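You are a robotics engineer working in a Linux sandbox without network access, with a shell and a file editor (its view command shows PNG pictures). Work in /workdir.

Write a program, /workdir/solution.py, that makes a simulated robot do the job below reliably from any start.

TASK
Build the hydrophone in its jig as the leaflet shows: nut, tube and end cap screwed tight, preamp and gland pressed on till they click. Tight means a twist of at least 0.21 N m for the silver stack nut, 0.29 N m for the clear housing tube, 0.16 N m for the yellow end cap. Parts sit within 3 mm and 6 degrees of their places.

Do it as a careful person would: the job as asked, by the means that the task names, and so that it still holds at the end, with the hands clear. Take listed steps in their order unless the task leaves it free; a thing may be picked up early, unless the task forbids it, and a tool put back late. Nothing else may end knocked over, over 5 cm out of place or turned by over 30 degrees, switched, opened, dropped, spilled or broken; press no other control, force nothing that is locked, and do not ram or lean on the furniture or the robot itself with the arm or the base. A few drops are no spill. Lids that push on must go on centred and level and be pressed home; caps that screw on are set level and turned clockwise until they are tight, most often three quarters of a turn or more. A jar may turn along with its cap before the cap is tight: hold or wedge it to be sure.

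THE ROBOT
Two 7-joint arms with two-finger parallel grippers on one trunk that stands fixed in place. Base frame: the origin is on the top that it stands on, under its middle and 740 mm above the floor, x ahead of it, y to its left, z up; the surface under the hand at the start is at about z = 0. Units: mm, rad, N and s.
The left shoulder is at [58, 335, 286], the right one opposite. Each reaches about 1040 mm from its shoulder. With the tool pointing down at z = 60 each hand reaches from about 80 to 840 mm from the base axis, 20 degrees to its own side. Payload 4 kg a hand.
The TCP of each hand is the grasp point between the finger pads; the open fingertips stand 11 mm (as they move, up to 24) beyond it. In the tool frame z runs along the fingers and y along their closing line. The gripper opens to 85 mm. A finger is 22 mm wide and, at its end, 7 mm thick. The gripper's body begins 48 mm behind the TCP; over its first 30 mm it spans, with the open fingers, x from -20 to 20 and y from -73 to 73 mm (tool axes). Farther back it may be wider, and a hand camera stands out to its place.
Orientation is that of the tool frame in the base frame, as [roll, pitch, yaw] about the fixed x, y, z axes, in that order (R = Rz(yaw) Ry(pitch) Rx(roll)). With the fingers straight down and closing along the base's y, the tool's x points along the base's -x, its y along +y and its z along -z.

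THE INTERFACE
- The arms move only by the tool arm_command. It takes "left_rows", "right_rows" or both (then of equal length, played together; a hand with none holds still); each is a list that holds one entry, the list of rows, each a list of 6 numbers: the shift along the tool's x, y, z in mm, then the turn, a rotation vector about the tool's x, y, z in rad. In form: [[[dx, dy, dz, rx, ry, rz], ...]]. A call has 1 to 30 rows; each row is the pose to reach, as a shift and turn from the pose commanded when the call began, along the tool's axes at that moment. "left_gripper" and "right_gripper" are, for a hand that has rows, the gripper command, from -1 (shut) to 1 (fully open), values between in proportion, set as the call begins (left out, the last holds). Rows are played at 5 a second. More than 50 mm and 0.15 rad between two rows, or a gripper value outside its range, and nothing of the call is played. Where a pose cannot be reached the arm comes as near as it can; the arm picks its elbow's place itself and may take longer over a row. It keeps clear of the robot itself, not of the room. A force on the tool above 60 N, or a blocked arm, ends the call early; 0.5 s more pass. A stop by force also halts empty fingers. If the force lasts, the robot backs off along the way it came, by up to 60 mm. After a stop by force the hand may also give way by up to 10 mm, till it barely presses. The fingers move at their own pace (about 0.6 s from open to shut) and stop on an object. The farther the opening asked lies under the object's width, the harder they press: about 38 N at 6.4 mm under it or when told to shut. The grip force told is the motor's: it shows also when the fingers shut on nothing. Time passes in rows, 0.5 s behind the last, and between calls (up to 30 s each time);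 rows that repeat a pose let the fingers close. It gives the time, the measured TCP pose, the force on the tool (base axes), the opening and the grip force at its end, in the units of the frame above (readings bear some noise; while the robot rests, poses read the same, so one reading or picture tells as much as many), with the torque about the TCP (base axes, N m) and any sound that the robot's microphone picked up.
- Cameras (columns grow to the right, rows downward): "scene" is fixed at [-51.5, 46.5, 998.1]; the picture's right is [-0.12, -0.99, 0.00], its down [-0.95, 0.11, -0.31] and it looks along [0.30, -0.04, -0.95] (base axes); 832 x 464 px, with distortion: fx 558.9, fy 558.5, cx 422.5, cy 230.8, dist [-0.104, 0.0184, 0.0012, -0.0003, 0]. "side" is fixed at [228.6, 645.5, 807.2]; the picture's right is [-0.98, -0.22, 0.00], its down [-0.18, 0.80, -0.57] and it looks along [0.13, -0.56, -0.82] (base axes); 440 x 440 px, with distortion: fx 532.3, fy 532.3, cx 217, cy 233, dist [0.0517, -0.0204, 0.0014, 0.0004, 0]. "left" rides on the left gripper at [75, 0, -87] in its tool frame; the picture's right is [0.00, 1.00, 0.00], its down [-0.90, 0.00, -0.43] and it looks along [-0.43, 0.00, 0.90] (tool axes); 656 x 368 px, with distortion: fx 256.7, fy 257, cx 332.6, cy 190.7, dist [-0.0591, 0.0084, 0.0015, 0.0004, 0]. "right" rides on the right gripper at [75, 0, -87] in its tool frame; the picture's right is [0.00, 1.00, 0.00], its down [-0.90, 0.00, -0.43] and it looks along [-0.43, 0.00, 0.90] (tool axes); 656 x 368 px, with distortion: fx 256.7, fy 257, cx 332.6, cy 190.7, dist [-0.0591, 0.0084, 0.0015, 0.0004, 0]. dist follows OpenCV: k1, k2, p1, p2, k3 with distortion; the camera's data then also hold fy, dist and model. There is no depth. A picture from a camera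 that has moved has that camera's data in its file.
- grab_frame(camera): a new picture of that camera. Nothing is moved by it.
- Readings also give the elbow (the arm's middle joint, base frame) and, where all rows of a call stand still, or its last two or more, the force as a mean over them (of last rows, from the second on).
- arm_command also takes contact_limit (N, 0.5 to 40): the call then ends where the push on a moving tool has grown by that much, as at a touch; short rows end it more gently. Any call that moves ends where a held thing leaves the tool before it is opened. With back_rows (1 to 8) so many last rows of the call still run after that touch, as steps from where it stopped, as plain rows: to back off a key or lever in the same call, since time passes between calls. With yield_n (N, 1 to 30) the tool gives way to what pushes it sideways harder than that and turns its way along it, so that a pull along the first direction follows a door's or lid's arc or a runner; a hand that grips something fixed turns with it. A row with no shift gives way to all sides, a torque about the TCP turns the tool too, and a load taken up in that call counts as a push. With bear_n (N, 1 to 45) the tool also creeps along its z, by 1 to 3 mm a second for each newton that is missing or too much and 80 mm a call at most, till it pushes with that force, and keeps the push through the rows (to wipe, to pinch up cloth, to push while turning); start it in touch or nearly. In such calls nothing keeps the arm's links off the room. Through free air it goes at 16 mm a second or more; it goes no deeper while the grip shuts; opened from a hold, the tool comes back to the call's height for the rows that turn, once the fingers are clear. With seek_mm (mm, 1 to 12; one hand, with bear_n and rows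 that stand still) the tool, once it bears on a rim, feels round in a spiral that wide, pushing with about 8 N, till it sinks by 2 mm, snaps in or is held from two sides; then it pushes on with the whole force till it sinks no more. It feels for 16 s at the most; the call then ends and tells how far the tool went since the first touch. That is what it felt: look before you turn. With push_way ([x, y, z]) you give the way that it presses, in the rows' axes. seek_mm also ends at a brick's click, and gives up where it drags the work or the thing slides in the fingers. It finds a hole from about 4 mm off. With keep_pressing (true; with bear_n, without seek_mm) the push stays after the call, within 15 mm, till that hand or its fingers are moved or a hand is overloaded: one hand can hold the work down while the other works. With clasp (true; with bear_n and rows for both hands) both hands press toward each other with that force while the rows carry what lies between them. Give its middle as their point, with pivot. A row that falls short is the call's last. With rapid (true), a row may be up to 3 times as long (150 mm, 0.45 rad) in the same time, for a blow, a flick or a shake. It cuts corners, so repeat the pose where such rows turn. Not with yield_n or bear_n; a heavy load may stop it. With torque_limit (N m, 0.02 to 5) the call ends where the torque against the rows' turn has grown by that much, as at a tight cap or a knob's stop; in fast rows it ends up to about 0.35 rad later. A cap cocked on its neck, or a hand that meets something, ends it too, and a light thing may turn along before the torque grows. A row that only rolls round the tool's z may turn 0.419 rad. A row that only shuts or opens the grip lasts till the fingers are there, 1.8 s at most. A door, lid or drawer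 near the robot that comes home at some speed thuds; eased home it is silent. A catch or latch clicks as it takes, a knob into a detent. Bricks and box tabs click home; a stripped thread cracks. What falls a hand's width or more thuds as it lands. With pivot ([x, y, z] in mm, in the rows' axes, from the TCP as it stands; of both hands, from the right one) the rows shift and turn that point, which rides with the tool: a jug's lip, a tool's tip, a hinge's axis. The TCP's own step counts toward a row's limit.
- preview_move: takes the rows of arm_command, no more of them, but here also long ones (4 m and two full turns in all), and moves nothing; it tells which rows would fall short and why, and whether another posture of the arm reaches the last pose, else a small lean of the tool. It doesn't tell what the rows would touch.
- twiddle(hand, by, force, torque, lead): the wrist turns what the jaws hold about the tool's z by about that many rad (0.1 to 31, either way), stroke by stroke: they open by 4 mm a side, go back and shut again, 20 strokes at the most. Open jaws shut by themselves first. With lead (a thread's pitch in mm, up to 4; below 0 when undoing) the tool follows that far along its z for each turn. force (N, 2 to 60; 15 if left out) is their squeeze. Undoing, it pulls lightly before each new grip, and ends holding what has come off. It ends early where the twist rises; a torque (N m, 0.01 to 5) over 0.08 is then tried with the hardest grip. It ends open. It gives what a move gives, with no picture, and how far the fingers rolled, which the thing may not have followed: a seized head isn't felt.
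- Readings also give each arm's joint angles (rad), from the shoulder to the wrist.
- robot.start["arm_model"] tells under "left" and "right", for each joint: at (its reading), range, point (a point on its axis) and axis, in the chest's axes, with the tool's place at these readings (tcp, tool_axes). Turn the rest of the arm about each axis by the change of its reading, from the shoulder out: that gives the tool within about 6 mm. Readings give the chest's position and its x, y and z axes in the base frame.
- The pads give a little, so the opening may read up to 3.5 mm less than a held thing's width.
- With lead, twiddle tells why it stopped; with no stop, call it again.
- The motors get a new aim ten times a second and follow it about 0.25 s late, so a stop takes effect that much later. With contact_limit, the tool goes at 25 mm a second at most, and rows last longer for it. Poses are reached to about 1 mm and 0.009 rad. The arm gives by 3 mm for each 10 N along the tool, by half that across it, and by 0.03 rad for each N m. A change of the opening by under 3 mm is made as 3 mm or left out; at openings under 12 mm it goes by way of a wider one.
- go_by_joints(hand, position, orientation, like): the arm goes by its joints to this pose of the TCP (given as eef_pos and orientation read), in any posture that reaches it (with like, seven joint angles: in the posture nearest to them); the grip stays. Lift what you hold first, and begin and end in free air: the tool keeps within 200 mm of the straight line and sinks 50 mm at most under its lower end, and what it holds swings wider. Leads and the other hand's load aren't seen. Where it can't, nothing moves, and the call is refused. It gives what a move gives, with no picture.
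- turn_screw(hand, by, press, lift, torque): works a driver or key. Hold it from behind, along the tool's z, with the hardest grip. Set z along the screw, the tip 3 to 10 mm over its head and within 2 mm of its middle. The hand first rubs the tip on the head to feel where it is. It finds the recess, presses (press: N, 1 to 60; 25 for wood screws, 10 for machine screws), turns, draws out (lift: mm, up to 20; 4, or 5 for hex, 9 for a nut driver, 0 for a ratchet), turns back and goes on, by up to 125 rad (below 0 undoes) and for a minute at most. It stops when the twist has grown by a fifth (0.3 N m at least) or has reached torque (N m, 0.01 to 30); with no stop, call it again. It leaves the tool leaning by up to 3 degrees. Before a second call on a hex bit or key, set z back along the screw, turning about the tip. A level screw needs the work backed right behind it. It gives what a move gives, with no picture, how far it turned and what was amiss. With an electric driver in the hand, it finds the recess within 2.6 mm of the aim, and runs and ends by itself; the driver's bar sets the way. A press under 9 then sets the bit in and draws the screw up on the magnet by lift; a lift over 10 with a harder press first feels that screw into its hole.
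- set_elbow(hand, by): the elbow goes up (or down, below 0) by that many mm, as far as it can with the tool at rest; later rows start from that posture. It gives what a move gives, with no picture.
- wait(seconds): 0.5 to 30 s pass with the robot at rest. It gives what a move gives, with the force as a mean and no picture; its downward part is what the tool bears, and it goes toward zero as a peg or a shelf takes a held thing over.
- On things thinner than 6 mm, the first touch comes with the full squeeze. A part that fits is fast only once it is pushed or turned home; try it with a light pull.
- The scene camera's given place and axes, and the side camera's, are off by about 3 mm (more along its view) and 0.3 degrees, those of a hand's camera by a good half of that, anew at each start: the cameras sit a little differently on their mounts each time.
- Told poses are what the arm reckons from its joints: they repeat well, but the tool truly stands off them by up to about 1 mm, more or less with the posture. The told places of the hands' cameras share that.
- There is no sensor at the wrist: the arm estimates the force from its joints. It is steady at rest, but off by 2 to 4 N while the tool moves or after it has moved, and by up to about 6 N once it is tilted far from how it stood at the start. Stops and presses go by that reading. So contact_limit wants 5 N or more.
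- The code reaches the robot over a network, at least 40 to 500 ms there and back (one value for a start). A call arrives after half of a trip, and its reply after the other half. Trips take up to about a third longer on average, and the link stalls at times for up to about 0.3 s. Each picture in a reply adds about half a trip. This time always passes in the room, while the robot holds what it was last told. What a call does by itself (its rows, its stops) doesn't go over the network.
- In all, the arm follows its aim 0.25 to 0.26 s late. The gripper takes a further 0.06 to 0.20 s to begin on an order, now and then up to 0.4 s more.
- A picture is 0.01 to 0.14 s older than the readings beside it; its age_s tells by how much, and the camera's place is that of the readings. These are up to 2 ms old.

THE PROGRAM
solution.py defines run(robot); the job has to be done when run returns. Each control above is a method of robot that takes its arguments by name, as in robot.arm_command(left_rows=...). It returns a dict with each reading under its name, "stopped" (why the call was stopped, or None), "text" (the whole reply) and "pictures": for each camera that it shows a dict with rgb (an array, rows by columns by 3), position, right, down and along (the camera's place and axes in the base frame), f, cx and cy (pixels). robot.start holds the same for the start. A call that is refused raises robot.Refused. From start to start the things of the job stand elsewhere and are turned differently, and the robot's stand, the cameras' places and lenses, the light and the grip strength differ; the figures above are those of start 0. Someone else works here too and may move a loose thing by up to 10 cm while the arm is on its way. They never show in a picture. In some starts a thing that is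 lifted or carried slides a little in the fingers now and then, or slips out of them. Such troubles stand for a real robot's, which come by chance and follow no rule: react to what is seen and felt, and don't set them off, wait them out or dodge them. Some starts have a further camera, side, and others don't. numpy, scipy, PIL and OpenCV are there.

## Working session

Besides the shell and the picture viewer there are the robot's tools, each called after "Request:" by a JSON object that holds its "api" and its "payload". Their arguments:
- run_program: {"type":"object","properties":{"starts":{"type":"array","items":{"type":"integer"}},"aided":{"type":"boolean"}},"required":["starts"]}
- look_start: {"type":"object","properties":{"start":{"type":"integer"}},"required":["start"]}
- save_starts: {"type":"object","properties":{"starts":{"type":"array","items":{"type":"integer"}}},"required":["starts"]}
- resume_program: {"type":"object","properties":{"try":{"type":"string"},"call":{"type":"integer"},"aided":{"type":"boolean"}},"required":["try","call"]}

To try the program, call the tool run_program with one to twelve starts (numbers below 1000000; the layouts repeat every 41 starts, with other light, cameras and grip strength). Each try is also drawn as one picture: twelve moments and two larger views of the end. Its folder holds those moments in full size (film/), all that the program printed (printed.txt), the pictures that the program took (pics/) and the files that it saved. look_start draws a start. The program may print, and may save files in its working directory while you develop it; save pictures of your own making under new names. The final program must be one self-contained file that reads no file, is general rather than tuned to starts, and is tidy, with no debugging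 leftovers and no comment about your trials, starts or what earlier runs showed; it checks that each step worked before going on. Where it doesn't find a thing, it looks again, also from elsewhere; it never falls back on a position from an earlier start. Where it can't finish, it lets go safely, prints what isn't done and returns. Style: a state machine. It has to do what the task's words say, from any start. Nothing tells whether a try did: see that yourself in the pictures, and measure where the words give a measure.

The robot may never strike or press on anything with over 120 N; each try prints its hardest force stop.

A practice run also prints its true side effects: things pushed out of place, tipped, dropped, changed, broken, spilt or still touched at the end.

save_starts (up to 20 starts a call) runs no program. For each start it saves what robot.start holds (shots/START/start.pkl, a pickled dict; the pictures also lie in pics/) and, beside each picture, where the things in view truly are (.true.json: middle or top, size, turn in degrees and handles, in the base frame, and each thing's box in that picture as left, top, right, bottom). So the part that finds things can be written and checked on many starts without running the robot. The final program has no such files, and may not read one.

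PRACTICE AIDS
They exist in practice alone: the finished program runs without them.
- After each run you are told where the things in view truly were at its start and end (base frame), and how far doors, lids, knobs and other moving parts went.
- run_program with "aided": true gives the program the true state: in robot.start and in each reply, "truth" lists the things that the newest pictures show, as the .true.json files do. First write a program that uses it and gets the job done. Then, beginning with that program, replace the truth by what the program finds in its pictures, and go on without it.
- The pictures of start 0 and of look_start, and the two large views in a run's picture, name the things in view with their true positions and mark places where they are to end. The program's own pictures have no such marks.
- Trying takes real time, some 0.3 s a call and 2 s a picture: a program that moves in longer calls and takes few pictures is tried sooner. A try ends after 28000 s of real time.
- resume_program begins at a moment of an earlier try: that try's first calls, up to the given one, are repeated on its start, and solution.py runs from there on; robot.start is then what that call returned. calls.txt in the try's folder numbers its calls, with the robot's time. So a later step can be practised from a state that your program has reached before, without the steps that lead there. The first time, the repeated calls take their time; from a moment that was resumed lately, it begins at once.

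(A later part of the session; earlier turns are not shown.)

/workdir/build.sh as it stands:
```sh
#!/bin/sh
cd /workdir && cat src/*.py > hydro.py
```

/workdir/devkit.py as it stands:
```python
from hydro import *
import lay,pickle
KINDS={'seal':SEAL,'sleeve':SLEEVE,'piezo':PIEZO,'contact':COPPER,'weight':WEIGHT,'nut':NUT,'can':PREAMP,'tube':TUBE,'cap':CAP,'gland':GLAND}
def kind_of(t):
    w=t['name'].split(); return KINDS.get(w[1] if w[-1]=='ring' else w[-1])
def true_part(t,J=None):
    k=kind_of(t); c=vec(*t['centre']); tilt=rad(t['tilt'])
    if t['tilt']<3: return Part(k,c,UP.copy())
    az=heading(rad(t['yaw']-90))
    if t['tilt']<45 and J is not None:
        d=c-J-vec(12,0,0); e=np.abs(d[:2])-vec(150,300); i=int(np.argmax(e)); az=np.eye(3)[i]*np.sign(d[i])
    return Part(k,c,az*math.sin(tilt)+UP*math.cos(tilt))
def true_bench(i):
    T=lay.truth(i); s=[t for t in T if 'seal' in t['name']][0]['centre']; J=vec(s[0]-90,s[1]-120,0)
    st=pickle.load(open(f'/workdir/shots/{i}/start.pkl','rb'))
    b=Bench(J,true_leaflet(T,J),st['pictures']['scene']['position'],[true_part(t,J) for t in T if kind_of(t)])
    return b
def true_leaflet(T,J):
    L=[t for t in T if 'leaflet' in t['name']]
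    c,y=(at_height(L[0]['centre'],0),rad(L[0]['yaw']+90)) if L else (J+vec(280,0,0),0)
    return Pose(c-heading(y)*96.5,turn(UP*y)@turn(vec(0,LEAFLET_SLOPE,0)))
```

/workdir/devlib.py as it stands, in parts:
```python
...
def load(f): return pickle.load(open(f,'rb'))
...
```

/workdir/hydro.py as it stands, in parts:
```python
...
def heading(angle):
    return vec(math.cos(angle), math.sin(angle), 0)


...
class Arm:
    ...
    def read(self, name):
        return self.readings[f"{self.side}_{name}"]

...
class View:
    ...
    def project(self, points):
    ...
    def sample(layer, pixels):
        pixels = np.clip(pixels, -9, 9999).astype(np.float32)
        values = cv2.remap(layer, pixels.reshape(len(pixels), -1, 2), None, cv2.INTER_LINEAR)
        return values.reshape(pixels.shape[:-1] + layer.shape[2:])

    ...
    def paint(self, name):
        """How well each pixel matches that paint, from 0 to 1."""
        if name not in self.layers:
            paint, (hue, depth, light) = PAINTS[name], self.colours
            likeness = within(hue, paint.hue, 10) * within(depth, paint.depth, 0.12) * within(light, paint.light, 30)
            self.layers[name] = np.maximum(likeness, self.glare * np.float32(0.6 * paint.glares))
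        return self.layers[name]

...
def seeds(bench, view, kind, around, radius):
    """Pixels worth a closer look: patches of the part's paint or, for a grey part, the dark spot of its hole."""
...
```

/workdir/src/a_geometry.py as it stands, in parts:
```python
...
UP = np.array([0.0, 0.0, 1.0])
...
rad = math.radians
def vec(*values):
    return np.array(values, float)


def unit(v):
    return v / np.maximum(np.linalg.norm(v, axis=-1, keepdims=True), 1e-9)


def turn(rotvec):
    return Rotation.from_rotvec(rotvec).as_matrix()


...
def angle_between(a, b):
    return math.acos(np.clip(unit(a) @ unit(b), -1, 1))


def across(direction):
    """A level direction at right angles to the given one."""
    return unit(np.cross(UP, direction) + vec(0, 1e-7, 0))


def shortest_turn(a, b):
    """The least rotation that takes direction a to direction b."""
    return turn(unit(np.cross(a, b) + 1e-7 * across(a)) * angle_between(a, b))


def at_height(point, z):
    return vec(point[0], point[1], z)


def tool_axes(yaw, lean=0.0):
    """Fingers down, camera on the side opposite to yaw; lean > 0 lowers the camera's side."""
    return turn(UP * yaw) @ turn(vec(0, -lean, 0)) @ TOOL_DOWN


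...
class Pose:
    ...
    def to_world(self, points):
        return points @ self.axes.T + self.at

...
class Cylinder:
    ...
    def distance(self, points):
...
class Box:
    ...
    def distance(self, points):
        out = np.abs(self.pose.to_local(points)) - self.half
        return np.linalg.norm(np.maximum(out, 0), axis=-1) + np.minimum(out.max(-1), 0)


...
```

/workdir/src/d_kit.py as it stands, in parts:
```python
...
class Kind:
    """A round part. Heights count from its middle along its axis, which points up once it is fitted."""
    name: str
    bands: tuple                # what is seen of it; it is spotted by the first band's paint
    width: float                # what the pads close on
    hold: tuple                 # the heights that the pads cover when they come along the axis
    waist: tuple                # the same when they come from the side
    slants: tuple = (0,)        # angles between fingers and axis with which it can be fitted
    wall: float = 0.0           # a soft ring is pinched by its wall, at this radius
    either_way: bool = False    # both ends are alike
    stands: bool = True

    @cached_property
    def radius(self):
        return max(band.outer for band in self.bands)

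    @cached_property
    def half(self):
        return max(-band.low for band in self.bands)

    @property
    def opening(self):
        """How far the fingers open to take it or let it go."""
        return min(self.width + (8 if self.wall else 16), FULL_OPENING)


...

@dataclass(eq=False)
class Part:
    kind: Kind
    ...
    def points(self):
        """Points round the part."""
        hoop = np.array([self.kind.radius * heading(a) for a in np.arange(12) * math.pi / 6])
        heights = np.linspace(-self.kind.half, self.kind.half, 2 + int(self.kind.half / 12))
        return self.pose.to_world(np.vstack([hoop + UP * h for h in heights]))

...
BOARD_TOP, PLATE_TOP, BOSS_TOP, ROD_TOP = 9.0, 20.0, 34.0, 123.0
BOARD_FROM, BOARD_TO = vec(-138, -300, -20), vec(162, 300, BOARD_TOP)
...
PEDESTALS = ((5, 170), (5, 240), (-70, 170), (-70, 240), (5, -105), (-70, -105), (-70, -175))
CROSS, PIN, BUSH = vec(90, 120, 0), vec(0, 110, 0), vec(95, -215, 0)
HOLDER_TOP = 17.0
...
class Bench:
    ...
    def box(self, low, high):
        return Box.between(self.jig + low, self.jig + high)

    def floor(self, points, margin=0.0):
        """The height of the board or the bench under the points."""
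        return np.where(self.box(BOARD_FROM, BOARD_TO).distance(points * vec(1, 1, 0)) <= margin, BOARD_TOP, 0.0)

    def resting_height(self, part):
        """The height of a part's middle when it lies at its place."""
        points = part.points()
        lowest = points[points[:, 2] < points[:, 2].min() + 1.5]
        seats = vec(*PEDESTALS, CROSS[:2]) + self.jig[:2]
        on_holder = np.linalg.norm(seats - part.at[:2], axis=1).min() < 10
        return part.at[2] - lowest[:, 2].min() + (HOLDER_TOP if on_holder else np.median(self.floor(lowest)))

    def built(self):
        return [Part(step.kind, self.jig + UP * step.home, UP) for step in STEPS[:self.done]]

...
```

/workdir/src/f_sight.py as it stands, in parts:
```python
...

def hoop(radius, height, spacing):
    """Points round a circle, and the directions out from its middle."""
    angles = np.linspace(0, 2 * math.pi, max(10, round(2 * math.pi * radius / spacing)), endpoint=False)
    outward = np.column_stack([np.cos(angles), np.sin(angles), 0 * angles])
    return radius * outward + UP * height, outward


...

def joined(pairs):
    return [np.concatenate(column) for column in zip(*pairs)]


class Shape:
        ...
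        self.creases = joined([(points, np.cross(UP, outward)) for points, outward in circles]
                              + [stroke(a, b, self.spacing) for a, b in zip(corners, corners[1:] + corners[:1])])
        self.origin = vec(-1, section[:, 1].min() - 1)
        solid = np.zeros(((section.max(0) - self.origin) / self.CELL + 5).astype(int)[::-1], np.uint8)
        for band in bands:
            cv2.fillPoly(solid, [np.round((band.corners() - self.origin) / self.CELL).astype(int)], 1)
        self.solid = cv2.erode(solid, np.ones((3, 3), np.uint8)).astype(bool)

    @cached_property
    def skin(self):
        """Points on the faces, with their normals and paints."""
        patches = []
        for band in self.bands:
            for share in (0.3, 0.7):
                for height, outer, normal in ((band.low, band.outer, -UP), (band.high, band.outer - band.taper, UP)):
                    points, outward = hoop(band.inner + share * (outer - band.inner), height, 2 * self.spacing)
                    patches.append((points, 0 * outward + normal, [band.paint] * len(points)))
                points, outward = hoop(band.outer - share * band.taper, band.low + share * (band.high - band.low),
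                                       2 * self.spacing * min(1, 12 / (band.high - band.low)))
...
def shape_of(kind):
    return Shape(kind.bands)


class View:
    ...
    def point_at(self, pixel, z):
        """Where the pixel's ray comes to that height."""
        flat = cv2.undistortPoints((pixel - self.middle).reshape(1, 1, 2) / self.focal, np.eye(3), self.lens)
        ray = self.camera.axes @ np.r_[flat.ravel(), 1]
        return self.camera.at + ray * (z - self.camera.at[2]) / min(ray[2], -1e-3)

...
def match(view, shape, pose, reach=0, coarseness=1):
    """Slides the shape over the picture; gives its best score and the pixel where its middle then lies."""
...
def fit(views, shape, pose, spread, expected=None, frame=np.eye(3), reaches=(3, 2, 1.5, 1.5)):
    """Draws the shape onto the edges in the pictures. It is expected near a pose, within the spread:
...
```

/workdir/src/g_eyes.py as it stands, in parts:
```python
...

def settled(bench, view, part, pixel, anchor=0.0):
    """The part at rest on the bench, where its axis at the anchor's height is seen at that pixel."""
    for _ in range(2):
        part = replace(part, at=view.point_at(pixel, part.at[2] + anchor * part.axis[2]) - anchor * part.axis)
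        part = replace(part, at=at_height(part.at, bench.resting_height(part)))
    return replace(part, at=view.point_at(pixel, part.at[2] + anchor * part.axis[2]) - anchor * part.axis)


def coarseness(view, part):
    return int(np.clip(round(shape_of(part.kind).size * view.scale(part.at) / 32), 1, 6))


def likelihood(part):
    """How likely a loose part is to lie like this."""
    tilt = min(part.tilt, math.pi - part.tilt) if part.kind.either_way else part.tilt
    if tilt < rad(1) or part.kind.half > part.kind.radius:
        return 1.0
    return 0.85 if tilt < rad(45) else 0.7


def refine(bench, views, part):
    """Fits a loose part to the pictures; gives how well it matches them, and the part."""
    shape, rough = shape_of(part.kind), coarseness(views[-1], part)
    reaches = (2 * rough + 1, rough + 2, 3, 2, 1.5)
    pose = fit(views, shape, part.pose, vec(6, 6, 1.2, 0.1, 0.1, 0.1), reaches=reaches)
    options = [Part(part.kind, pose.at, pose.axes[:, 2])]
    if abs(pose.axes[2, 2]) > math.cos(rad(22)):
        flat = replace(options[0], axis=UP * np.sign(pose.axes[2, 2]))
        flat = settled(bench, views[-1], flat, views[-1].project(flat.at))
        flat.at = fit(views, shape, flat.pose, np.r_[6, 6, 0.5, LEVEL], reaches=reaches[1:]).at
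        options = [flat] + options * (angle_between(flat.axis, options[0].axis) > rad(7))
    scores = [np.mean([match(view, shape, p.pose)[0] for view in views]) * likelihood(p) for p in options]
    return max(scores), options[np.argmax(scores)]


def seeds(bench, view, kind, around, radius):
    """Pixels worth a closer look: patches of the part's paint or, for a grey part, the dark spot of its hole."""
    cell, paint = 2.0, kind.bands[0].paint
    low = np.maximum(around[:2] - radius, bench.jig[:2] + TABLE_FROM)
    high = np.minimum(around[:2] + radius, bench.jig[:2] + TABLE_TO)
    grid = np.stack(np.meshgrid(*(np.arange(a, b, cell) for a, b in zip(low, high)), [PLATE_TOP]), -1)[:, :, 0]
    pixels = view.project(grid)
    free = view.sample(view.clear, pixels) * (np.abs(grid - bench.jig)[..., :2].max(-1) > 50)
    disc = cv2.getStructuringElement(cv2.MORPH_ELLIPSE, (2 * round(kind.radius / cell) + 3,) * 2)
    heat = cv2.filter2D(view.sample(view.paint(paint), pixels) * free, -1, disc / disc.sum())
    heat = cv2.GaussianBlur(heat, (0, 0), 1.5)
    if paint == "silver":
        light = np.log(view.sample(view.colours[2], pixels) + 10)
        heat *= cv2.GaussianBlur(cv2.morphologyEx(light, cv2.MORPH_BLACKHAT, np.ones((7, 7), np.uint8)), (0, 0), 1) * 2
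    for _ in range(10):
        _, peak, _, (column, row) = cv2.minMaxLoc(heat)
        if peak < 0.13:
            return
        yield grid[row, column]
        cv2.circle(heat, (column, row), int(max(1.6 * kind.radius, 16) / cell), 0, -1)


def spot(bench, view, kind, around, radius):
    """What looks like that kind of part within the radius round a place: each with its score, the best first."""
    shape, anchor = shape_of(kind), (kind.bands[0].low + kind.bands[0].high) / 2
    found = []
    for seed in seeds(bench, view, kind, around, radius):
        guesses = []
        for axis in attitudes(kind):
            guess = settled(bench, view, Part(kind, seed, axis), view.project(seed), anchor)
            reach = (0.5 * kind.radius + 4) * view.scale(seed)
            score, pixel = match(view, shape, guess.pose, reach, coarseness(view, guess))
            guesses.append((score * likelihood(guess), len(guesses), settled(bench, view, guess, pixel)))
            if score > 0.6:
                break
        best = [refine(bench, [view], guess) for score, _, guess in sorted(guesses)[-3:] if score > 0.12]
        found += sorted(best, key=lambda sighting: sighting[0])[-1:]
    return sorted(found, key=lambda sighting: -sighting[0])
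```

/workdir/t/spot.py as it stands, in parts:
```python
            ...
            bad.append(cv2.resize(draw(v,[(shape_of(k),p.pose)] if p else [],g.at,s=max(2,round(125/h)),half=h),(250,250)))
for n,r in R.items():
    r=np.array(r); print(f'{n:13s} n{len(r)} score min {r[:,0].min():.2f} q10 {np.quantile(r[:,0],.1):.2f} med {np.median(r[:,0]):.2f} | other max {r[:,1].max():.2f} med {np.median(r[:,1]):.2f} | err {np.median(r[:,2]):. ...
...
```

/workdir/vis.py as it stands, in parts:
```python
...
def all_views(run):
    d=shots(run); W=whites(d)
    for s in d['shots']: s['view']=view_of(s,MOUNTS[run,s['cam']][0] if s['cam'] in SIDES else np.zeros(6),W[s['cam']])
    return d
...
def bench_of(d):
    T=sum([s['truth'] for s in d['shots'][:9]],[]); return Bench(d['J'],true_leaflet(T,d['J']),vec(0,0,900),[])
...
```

View /workdir/v/a.png

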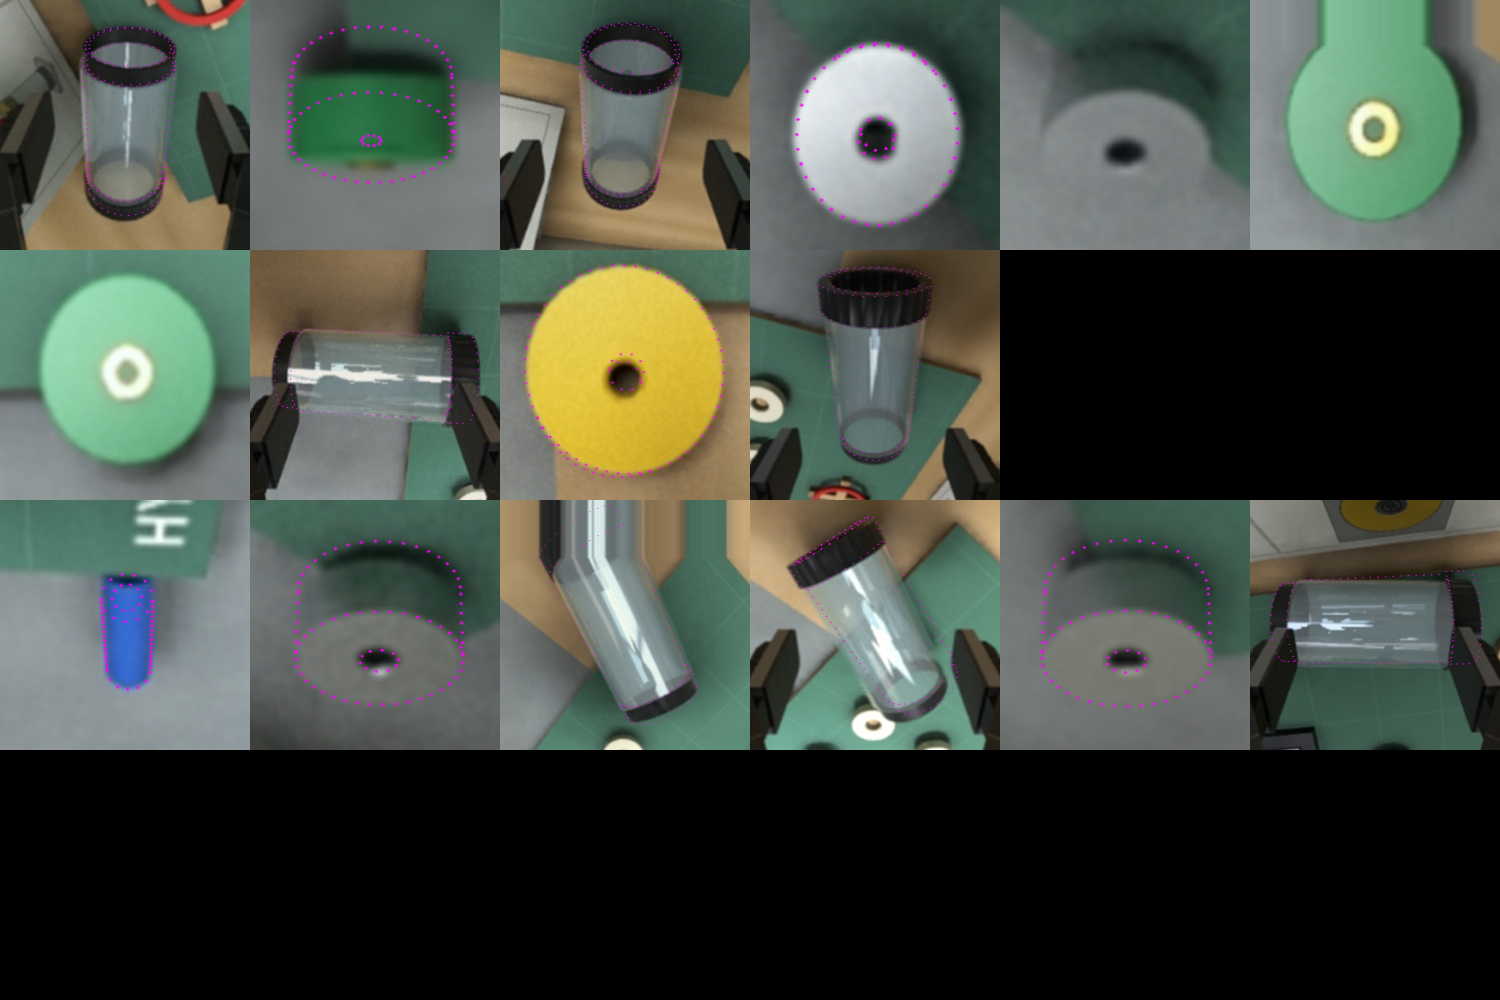

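```bash
cd /workdir; export OMP_NUM_THREADS=1; python - <<'E'
from vis import *
import cProfile,pstats
GT=pickle.load(open('/workdir/gt.pkl','rb'))
for run in ('025_start44','025_start46'):
    d=all_views(run); b=bench_of(d); s=[s for s in d['shots'] if s['tag']=='look preamp'][0]; v=s['view']
    at=[g[1] for g in GT[run] if g[0]=='preamp'][0]
    P=at+UP*7+np.array([heading(a)*11 for a in range(4)]); px=v.project(P)
    print(v.sample(v.rgb,px).round(),[v.sample(c,px).round(2) for c in v.colours],v.sample(v.paint('green'),px), list(seeds(b,v,PREAMP,at,100)))
s=[s for s in d['shots'] if s['tag']=='look cable gland'][0]; v=s['view'];at=[g[1] for g in GT[run] if g[0]=='cable gland'][0]
pr=cProfile.Profile(); pr.runcall(spot,b,v,GLAND,at,120); pstats.Stats(pr).sort_stats('cumtime').print_stats(14)
E
```

```text
[[104. 169. 127.]
 [125. 185. 146.]
 [131. 190. 152.]
 [115. 178. 138.]] [array([-148.93, -148.93, -148.86, -149.43], dtype=float32), array([0.53, 0.43, 0.41, 0.48], dtype=float32), array([169.04, 185.01, 190.08, 178.29], dtype=float32)] [0. 0. 0. 0.] []
[[121. 193. 148.]
 [137. 208. 164.]
 [148. 216. 174.]
 [149. 216. 174.]] [array([-150.4 , -150.  , -150.29, -149.5 ], dtype=float32), array([0.51, 0.46, 0.42, 0.41], dtype=float32), array([193.13, 207.67, 216.17, 215.58], dtype=float32)] [0. 0. 0. 0.] []
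         883465 function calls (882486 primitive calls) in 2.433 seconds

   Ordered by: cumulative time
   List reduced from 263 to 14 due to restriction <14>

   ncalls  tottime  percall  cumtime  percall filename:lineno(function)
        1    0.013    0.013    2.435    2.435 /workdir/hydro.py:1226(spot)
      621    0.020    0.000    1.198    0.002 /workdir/hydro.py:1169(settled)
      313    0.055    0.000    0.972    0.003 /workdir/hydro.py:1049(match)
     1242    0.046    0.000    0.955    0.001 /workdir/hydro.py:546(resting_height)
     1242    0.089    0.000    0.622    0.001 /workdir/hydro.py:507(points)
     1559    0.005    0.000    0.488    0.000 /workdir/hydro.py:499(pose)
     1559    0.018    0.000    0.482    0.000 /workdir/hydro.py:57(shortest_turn)
      332    0.010    0.000    0.404    0.001 /workdir/hydro.py:1026(outline)
      332    0.042    0.000    0.335    0.001 /workdir/hydro.py:928(edges)
      932    0.065    0.000    0.222    0.000 /workdir/hydro.py:1054(share)
      645    0.106    0.000    0.203    0.000 /workdir/hydro.py:920(exposed)
     1863    0.045    0.000    0.180    0.000 /workdir/hydro.py:977(point_at)
    10428    0.052    0.000    0.163    0.000 /workdir/hydro.py:24(unit)
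```

```bash
cd /workdir; python - <<'E'
p='src/a_geometry.py'; s=open(p).read()
s=s.replace('''    return v / np.maximum(np.linalg.norm(v, axis=-1, keepdims=True), 1e-9)''','''    return v / np.sqrt((v * v).sum(-1, keepdims=True) + 1e-24)''')
s=s.replace('''    return Rotation.from_rotvec(rotvec).as_matrix()''','''    return cv2.Rodrigues(rotvec)[0]''')
s=s.replace('''    return unit(np.cross(UP, direction) + vec(0, 1e-7, 0))''','''    return unit(vec(-direction[1], direction[0] + 1e-7, 0))''')
open(p,'w').write(s)

p='src/d_kit.py'; s=open(p).read()
a=s.index('    def resting_height'); b=s.index('    def built(self)')
s=s[:a]+'''    def laid(self, part):
        """The part as it comes to rest at its place: flat, tipped over the board's edge, or lying."""
        kind, way, rise = part.kind, unit(part.axis * LEVEL_PART), abs(part.axis[2])
        if rise < 0.45:
            span = 0.85 * max(kind.half, kind.radius)
            back, front = self.floor(part.at + np.outer((-span, span), way))
            axis = unit(2 * span * way + UP * (front - back))
            return Part(kind, at_height(part.at, (back + front) / 2 + kind.radius), axis)
        on_holder = np.linalg.norm(vec(*PEDESTALS, CROSS[:2]) - (part.at - self.jig)[:2], axis=1).min() < 10
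        floor = HOLDER_TOP if on_holder else self.floor(part.at + kind.radius * way * np.sign(part.axis[2]))
        return replace(part, at=at_height(part.at, floor + kind.half * rise + kind.radius * math.sin(part.tilt)))

'''+s[b:]
s=s.replace('''        return np.where(self.box(BOARD_FROM, BOARD_TO).distance(points * vec(1, 1, 0)) <= margin, BOARD_TOP, 0.0)''','''        beside = (points - self.jig)[..., :2]
        return BOARD_TOP * (np.maximum(BOARD_FROM[:2] - beside, beside - BOARD_TO[:2]).max(-1) <= margin)''')
s=s.replace("@dataclass(eq=False)\nclass Part:","@dataclass(frozen=True, eq=False)\nclass Part:")
s=s.replace('''    @property
    def pose(self):
        return Pose(self.at, shortest_turn(UP, self.axis))''','''    @cached_property
    def pose(self):
        return Pose(self.at, turn(across(self.axis) * self.tilt))''')
s=s.replace('''        hoop = np.array([self.kind.radius * heading(a) for a in np.arange(12) * math.pi / 6])
        heights = np.linspace(-self.kind.half, self.kind.half, 2 + int(self.kind.half / 12))
        return self.pose.to_world(np.vstack([hoop + UP * h for h in heights]))''','''        heights = np.linspace(-self.kind.half, self.kind.half, 2 + int(self.kind.half / 12))
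        return self.pose.to_world(np.vstack([hoop(self.kind.radius, height, 12)[0] for height in heights]))''')
s=s.replace("LEVEL_PART","vec(1, 1, 0)")
open(p,'w').write(s)

p='src/f_sight.py'; s=open(p).read()
a=s.index('def hoop('); b=s.index('def joined(')
blk=s[a:b]; open(p,'w').write(s[:a]+s[b:])
p='src/a_geometry.py'; s=open(p).read()
s=s.replace("def tool_axes(",blk+"def tool_axes(")
s=s.replace("return math.acos(np.clip(unit(a) @ unit(b), -1, 1))","return math.acos(min(max(unit(a) @ unit(b), -1), 1))")
open(p,'w').write(s)

p='src/g_eyes.py'; s=open(p).read()
a=s.index('def settled('); b=s.index('def coarseness(')
s=s[:a]+'''def seen_at(view, part, pixel):
    """The part at its own height, shifted till its middle is seen at that pixel."""
    return replace(part, at=view.point_at(pixel, part.at[2]))


'''+s[b:]
a=s.index('def refine('); b=s.index('def seeds(')
s=s[:a]+'''def ways_to_rest(bench, view, part):
    """The part as it may rest where the view shows it; near the board's edge there are several ways."""
    pixel, ways = view.project(part.at), {}
    for height, shift in product((0, BOARD_TOP), (0 * UP, vec(4, 4, 0), vec(-4, -4, 0), vec(4, -4, 0), vec(-4, 4, 0))):
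        depth = part.kind.half if abs(part.axis[2]) > 0.45 else part.kind.radius
        laid = bench.laid(replace(part, at=view.point_at(pixel, height + depth) + shift))
        ways[round(laid.at[2]), round(laid.axis[2], 1)] = laid
    return [seen_at(view, way, pixel) for way in ways.values()]


def refine(bench, views, part):
    """Fits a loose part to the pictures, of which the last shows it where it is given.
    Returns how well it matches them, and the part."""
    shape, rough = shape_of(part.kind), coarseness(views[-1], part)

    def fitted(guess, leeway, tilt):
        pose = fit(views, shape, guess.pose, vec(6, 6, leeway, tilt, tilt, tilt),
                   reaches=(2 * rough + 1, rough + 2, 3, 2, 2, 1.5))
        return Part(part.kind, pose.at, pose.axes[:, 2])

    options = [fitted(way, 1.5, 0.1) for way in ways_to_rest(bench, views[-1], part)]
    if abs(options[0].axis[2]) > math.cos(rad(25)):
        flat = replace(options[0], axis=UP * np.sign(part.axis[2]))
        options = [option for option in options if angle_between(option.axis, flat.axis) > rad(7)]
        options += [replace(fitted(way, 0.5, 1e-4), axis=flat.axis) for way in ways_to_rest(bench, views[-1], flat)]
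    scores = [np.mean([match(view, shape, p.pose)[0] for view in views]) * likelihood(p) for p in options]
    return max(scores), options[np.argmax(scores)]


'''+s[b:]
s=s.replace('''            guess = settled(bench, view, Part(kind, seed, axis), view.project(seed), anchor)
''','''            guess = bench.laid(Part(kind, seed - anchor * axis, axis))
            guess = seen_at(view, guess, view.project(seed - anchor * axis))
''').replace("len(guesses), settled(bench, view, guess, pixel)))","len(guesses), seen_at(view, guess, pixel)))")
s=s.replace("    for _ in range(10):\n        _, peak","    for _ in range(8):\n        _, peak")
open(p,'w').write(s)
p='t/spot.py'; s=open(p).read()
s=s.replace("for n,r in R.items():","pickle.dump(R,open('/tmp/R'+os.environ.get('A','')+'.pkl','wb'))\nfor n,r in R.items() if os.environ.get('A')!='1' else ():")
open(p,'w').write(s)
E
./build.sh; export OMP_NUM_THREADS=1 OPENBLAS_NUM_THREADS=1; time (A=0 N=2 python - < t/spot.py > /tmp/o0.txt & A=1 N=2 python - < t/spot.py > /tmp/o1.txt; wait); cat /tmp/o0.txt /tmp/o1.txt
```

```text
024_start0 hover housing tube score 0.18 other 0 err 4.2 177 tilt 86
024_start0 hover preamp score 0 other 0 err 99 99 tilt 29
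025_start42 hover stack nut score 0 other 0.36 err 99 81 tilt 0
025_start44 look sleeve score 0.63 other 0.17 err 9.0 0 tilt 0
025_start44 hover sleeve score 0.16 other 0.64 err 9.1 0 tilt 0
025_start44 look preamp score 0 other 0 err 99 99 tilt 0
025_start46 look preamp score 0 other 0 err 99 99 tilt 0
025_start51 look end cap score 0.61 other 0 err 1.6 24 tilt 11
025_start51 hover end cap score 0.53 other 0 err 4.5 3 tilt 11
piezo ring    n16 score min 0.43 q10 0.49 med 0.61 | other max 0.35 med 0.05 | err 0.20 ang 0.0 t 0.65
sleeve        n15 score min 0.16 q10 0.57 med 0.63 | other max 0.64 med 0.00 | err 0.51 ang 0.0 t 0.21
seal ring     n14 score min 0.57 q10 0.57 med 0.72 | other max 0.15 med 0.00 | err 0.46 ang 0.0 t 0.18
housing tube  n9 score min 0.18 q10 0.31 med 0.47 | other max 0.00 med 0.00 | err 0.62 ang 0.8 t 0.79
contact ring  n16 score min 0.31 q10 0.33 med 0.58 | other max 0.21 med 0.00 | err 0.39 ang 0.0 t 0.51
tail weight   n16 score min 0.35 q10 0.52 med 0.61 | other max 0.22 med 0.00 | err 0.46 ang 0.0 t 0.26
stack nut     n16 score min 0.00 q10 0.41 med 0.59 | other max 0.37 med 0.23 | err 0.28 ang 0.0 t 0.45
preamp        n16 score min 0.00 q10 0.00 med 0.53 | other max 0.09 med 0.00 | err 0.86 ang 0.0 t 0.35
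end cap       n16 score min 0.45 q10 0.52 med 0.63 | other max 0.00 med 0.00 | err 0.48 ang 0.0 t 0.37
cable gland   n15 score min 0.30 q10 0.31 med 0.36 | other max 0.20 med 0.00 | err 0.66 ang 1.5 t 0.54
024_start17 hover sleeve score 0.52 other 0.37 err 5.7 7 tilt 90
025_start45 hover seal ring score 0 other 0.42 err 99 81 tilt 0
025_start47 hover seal ring score 0 other 0.36 err 99 81 tilt 0
025_start50 hover seal ring score 0 other 0.41 err 99 81 tilt 0
025_start50 look housing tube score 0.29 other 0 err 5.0 177 tilt 82
025_start50 hover stack nut score 0.35 other 0.35 err 0.6 0 tilt 0
real	1m25.803s
user	2m29.416s
sys	0m1.806s
```

```bash
cd /workdir; grep -n -B6 -A10 "twiddle" runs/021_start1/solution.py | cut -c1-220 | head -70; cat runs/021_start1/printed.txt | cut -c1-330 | tail -14; cat runs/022_start1/printed.txt | cut -c1-260 | tail -12
```

```text
12-    c=vec(*x.T()['cap'][0]['centre'])
13-    x.go(h,at_height(c,70),R,opening=76); a.feel(Pose(at_height(c,33),R),8); a.grip(0); x.say(h,'grip')
14-    a.run([a.aim.moved(UP*170)],25); x.obs.pop(); x.go(h,J+UP*(185),R); x.snap(h,'cap_held')
15-    print(a.feel(Pose(J+UP*(165),R),8),a.feel(Pose(J+UP*(135),R),2)); x.say(h,'on tube'); print(x.tr('cap'))
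16-    a.press(6,1.6); x.say(h,'bear'); print(x.tr('cap'))
17-    for i in range(6):
18:        q=a.call('twiddle',hand=h,by=4,lead=1.5,torque=0.24,force=15); x.say(h); print(x.tr('cap'),x.tr('tube'))
19-        if q['stopped']: break
20-    a.aim=a.pose
21-    a.run([a.aim.moved(UP*60)],20)
22-    x.go(h,at_height(J,200)-R[:,0]*75,R); x.snap(h,'cap_on')
on tube r t=263.1 p=[304.9, -39.5, 154.9] F=[1.7, -0.1, 0.6] Mz=0.04 w=57.6 gf=44.5 stopped in row 7 (right hand): the force on the tool changed by as muc  el [238.0, -274.2, 662.9] q7 0.298
[([305.0, -40.0, 141.0], 98.0, 0)]
bear r t=265.8 p=[305.1, -39.4, 154.9] F=[0.8, -1.0, 5.3] Mz=0.01 w=57.6 gf=44.4   el [238.0, -274.2, 662.9] q7 0.302
[([305.0, -40.0, 141.0], 98.0, 0)]
 r t=276.4 p=[303.9, -41.0, 151.8] F=[-0.7, 0.0, 1.1] Mz=0.04 w=71.6 gf=0.0  ['fingers rolled: 3.997', 'strokes: 2'] el [120.0, -182.3, 675.0] q7 -3.056
[([305.0, -40.0, 140.0], -131.0, 0)] [([305.0, -40.0, 80.0], -15.0, 0)]
 r t=307.8 p=[305.9, -40.8, 151.2] F=[-0.4, -0.1, 1.0] Mz=-0.03 w=71.3 gf=0.0  ['fingers rolled: 3.997', 'strokes: 3'] el [110.9, -167.8, 671.0] q7 -0.693
[([305.0, -40.0, 139.0], 0.0, 0)] [([305.0, -40.0, 80.0], -16.0, 0)]
 r t=329.3 p=[305.7, -40.3, 150.3] F=[-0.1, -0.2, 0.4] Mz=0.01 w=71.6 gf=0.1  ['fingers rolled: 3.997', 'strokes: 3'] el [103.1, -156.9, 667.0] q7 -1.484
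[([305.0, -40.0, 138.0], 132.0, 0)] [([305.0, -40.0, 80.0], -16.0, 0)]
 r t=351.1 p=[304.9, -42.2, 149.9] F=[-0.3, -0.5, 0.7] Mz=-0.01 w=71.6 gf=0.0  ['fingers rolled: 3.997', 'strokes: 3'] el [91.0, -140.9, 660.8] q7 -2.227
[([305.0, -40.0, 137.0], -97.0, 0)] [([305.0, -40.0, 80.0], -16.0, 0)]
 r t=378.2 p=[305.3, -39.9, 150.5] F=[-1.1, 0.4, 1.2] Mz=-0.11 w=71.6 gf=0.0 the twist at the wrist rose to the torque asked for ['fingers rolled: 2.513', 'strokes: 3', 'stopped: the twist at the wrist rose to the torque asked for'] el [134.0, -185.1, 673.9] q7 -1.134
[([305.0, -40.0, 136.0], 101.0, 0)] [([305.0, -40.0, 80.0], -15.0, 0)]
[([305.0, -40.0, 157.0], -93.0, 1)]
Traceback (most recent call last):
  File "solution.py", line 25, in run
    a.grip(32); a.run([a.aim.moved(UP*40)],10); print(x.tr('gland'))
                ~~~~~^^^^^^^^^^^^^^^^^^^^^^^^^
  File "/workdir/hydro.py", line 333, in run
    raise Trouble(f"the {self.side} hand fell short of its aim")
hydro.Trouble: the right hand fell short of its aim
```

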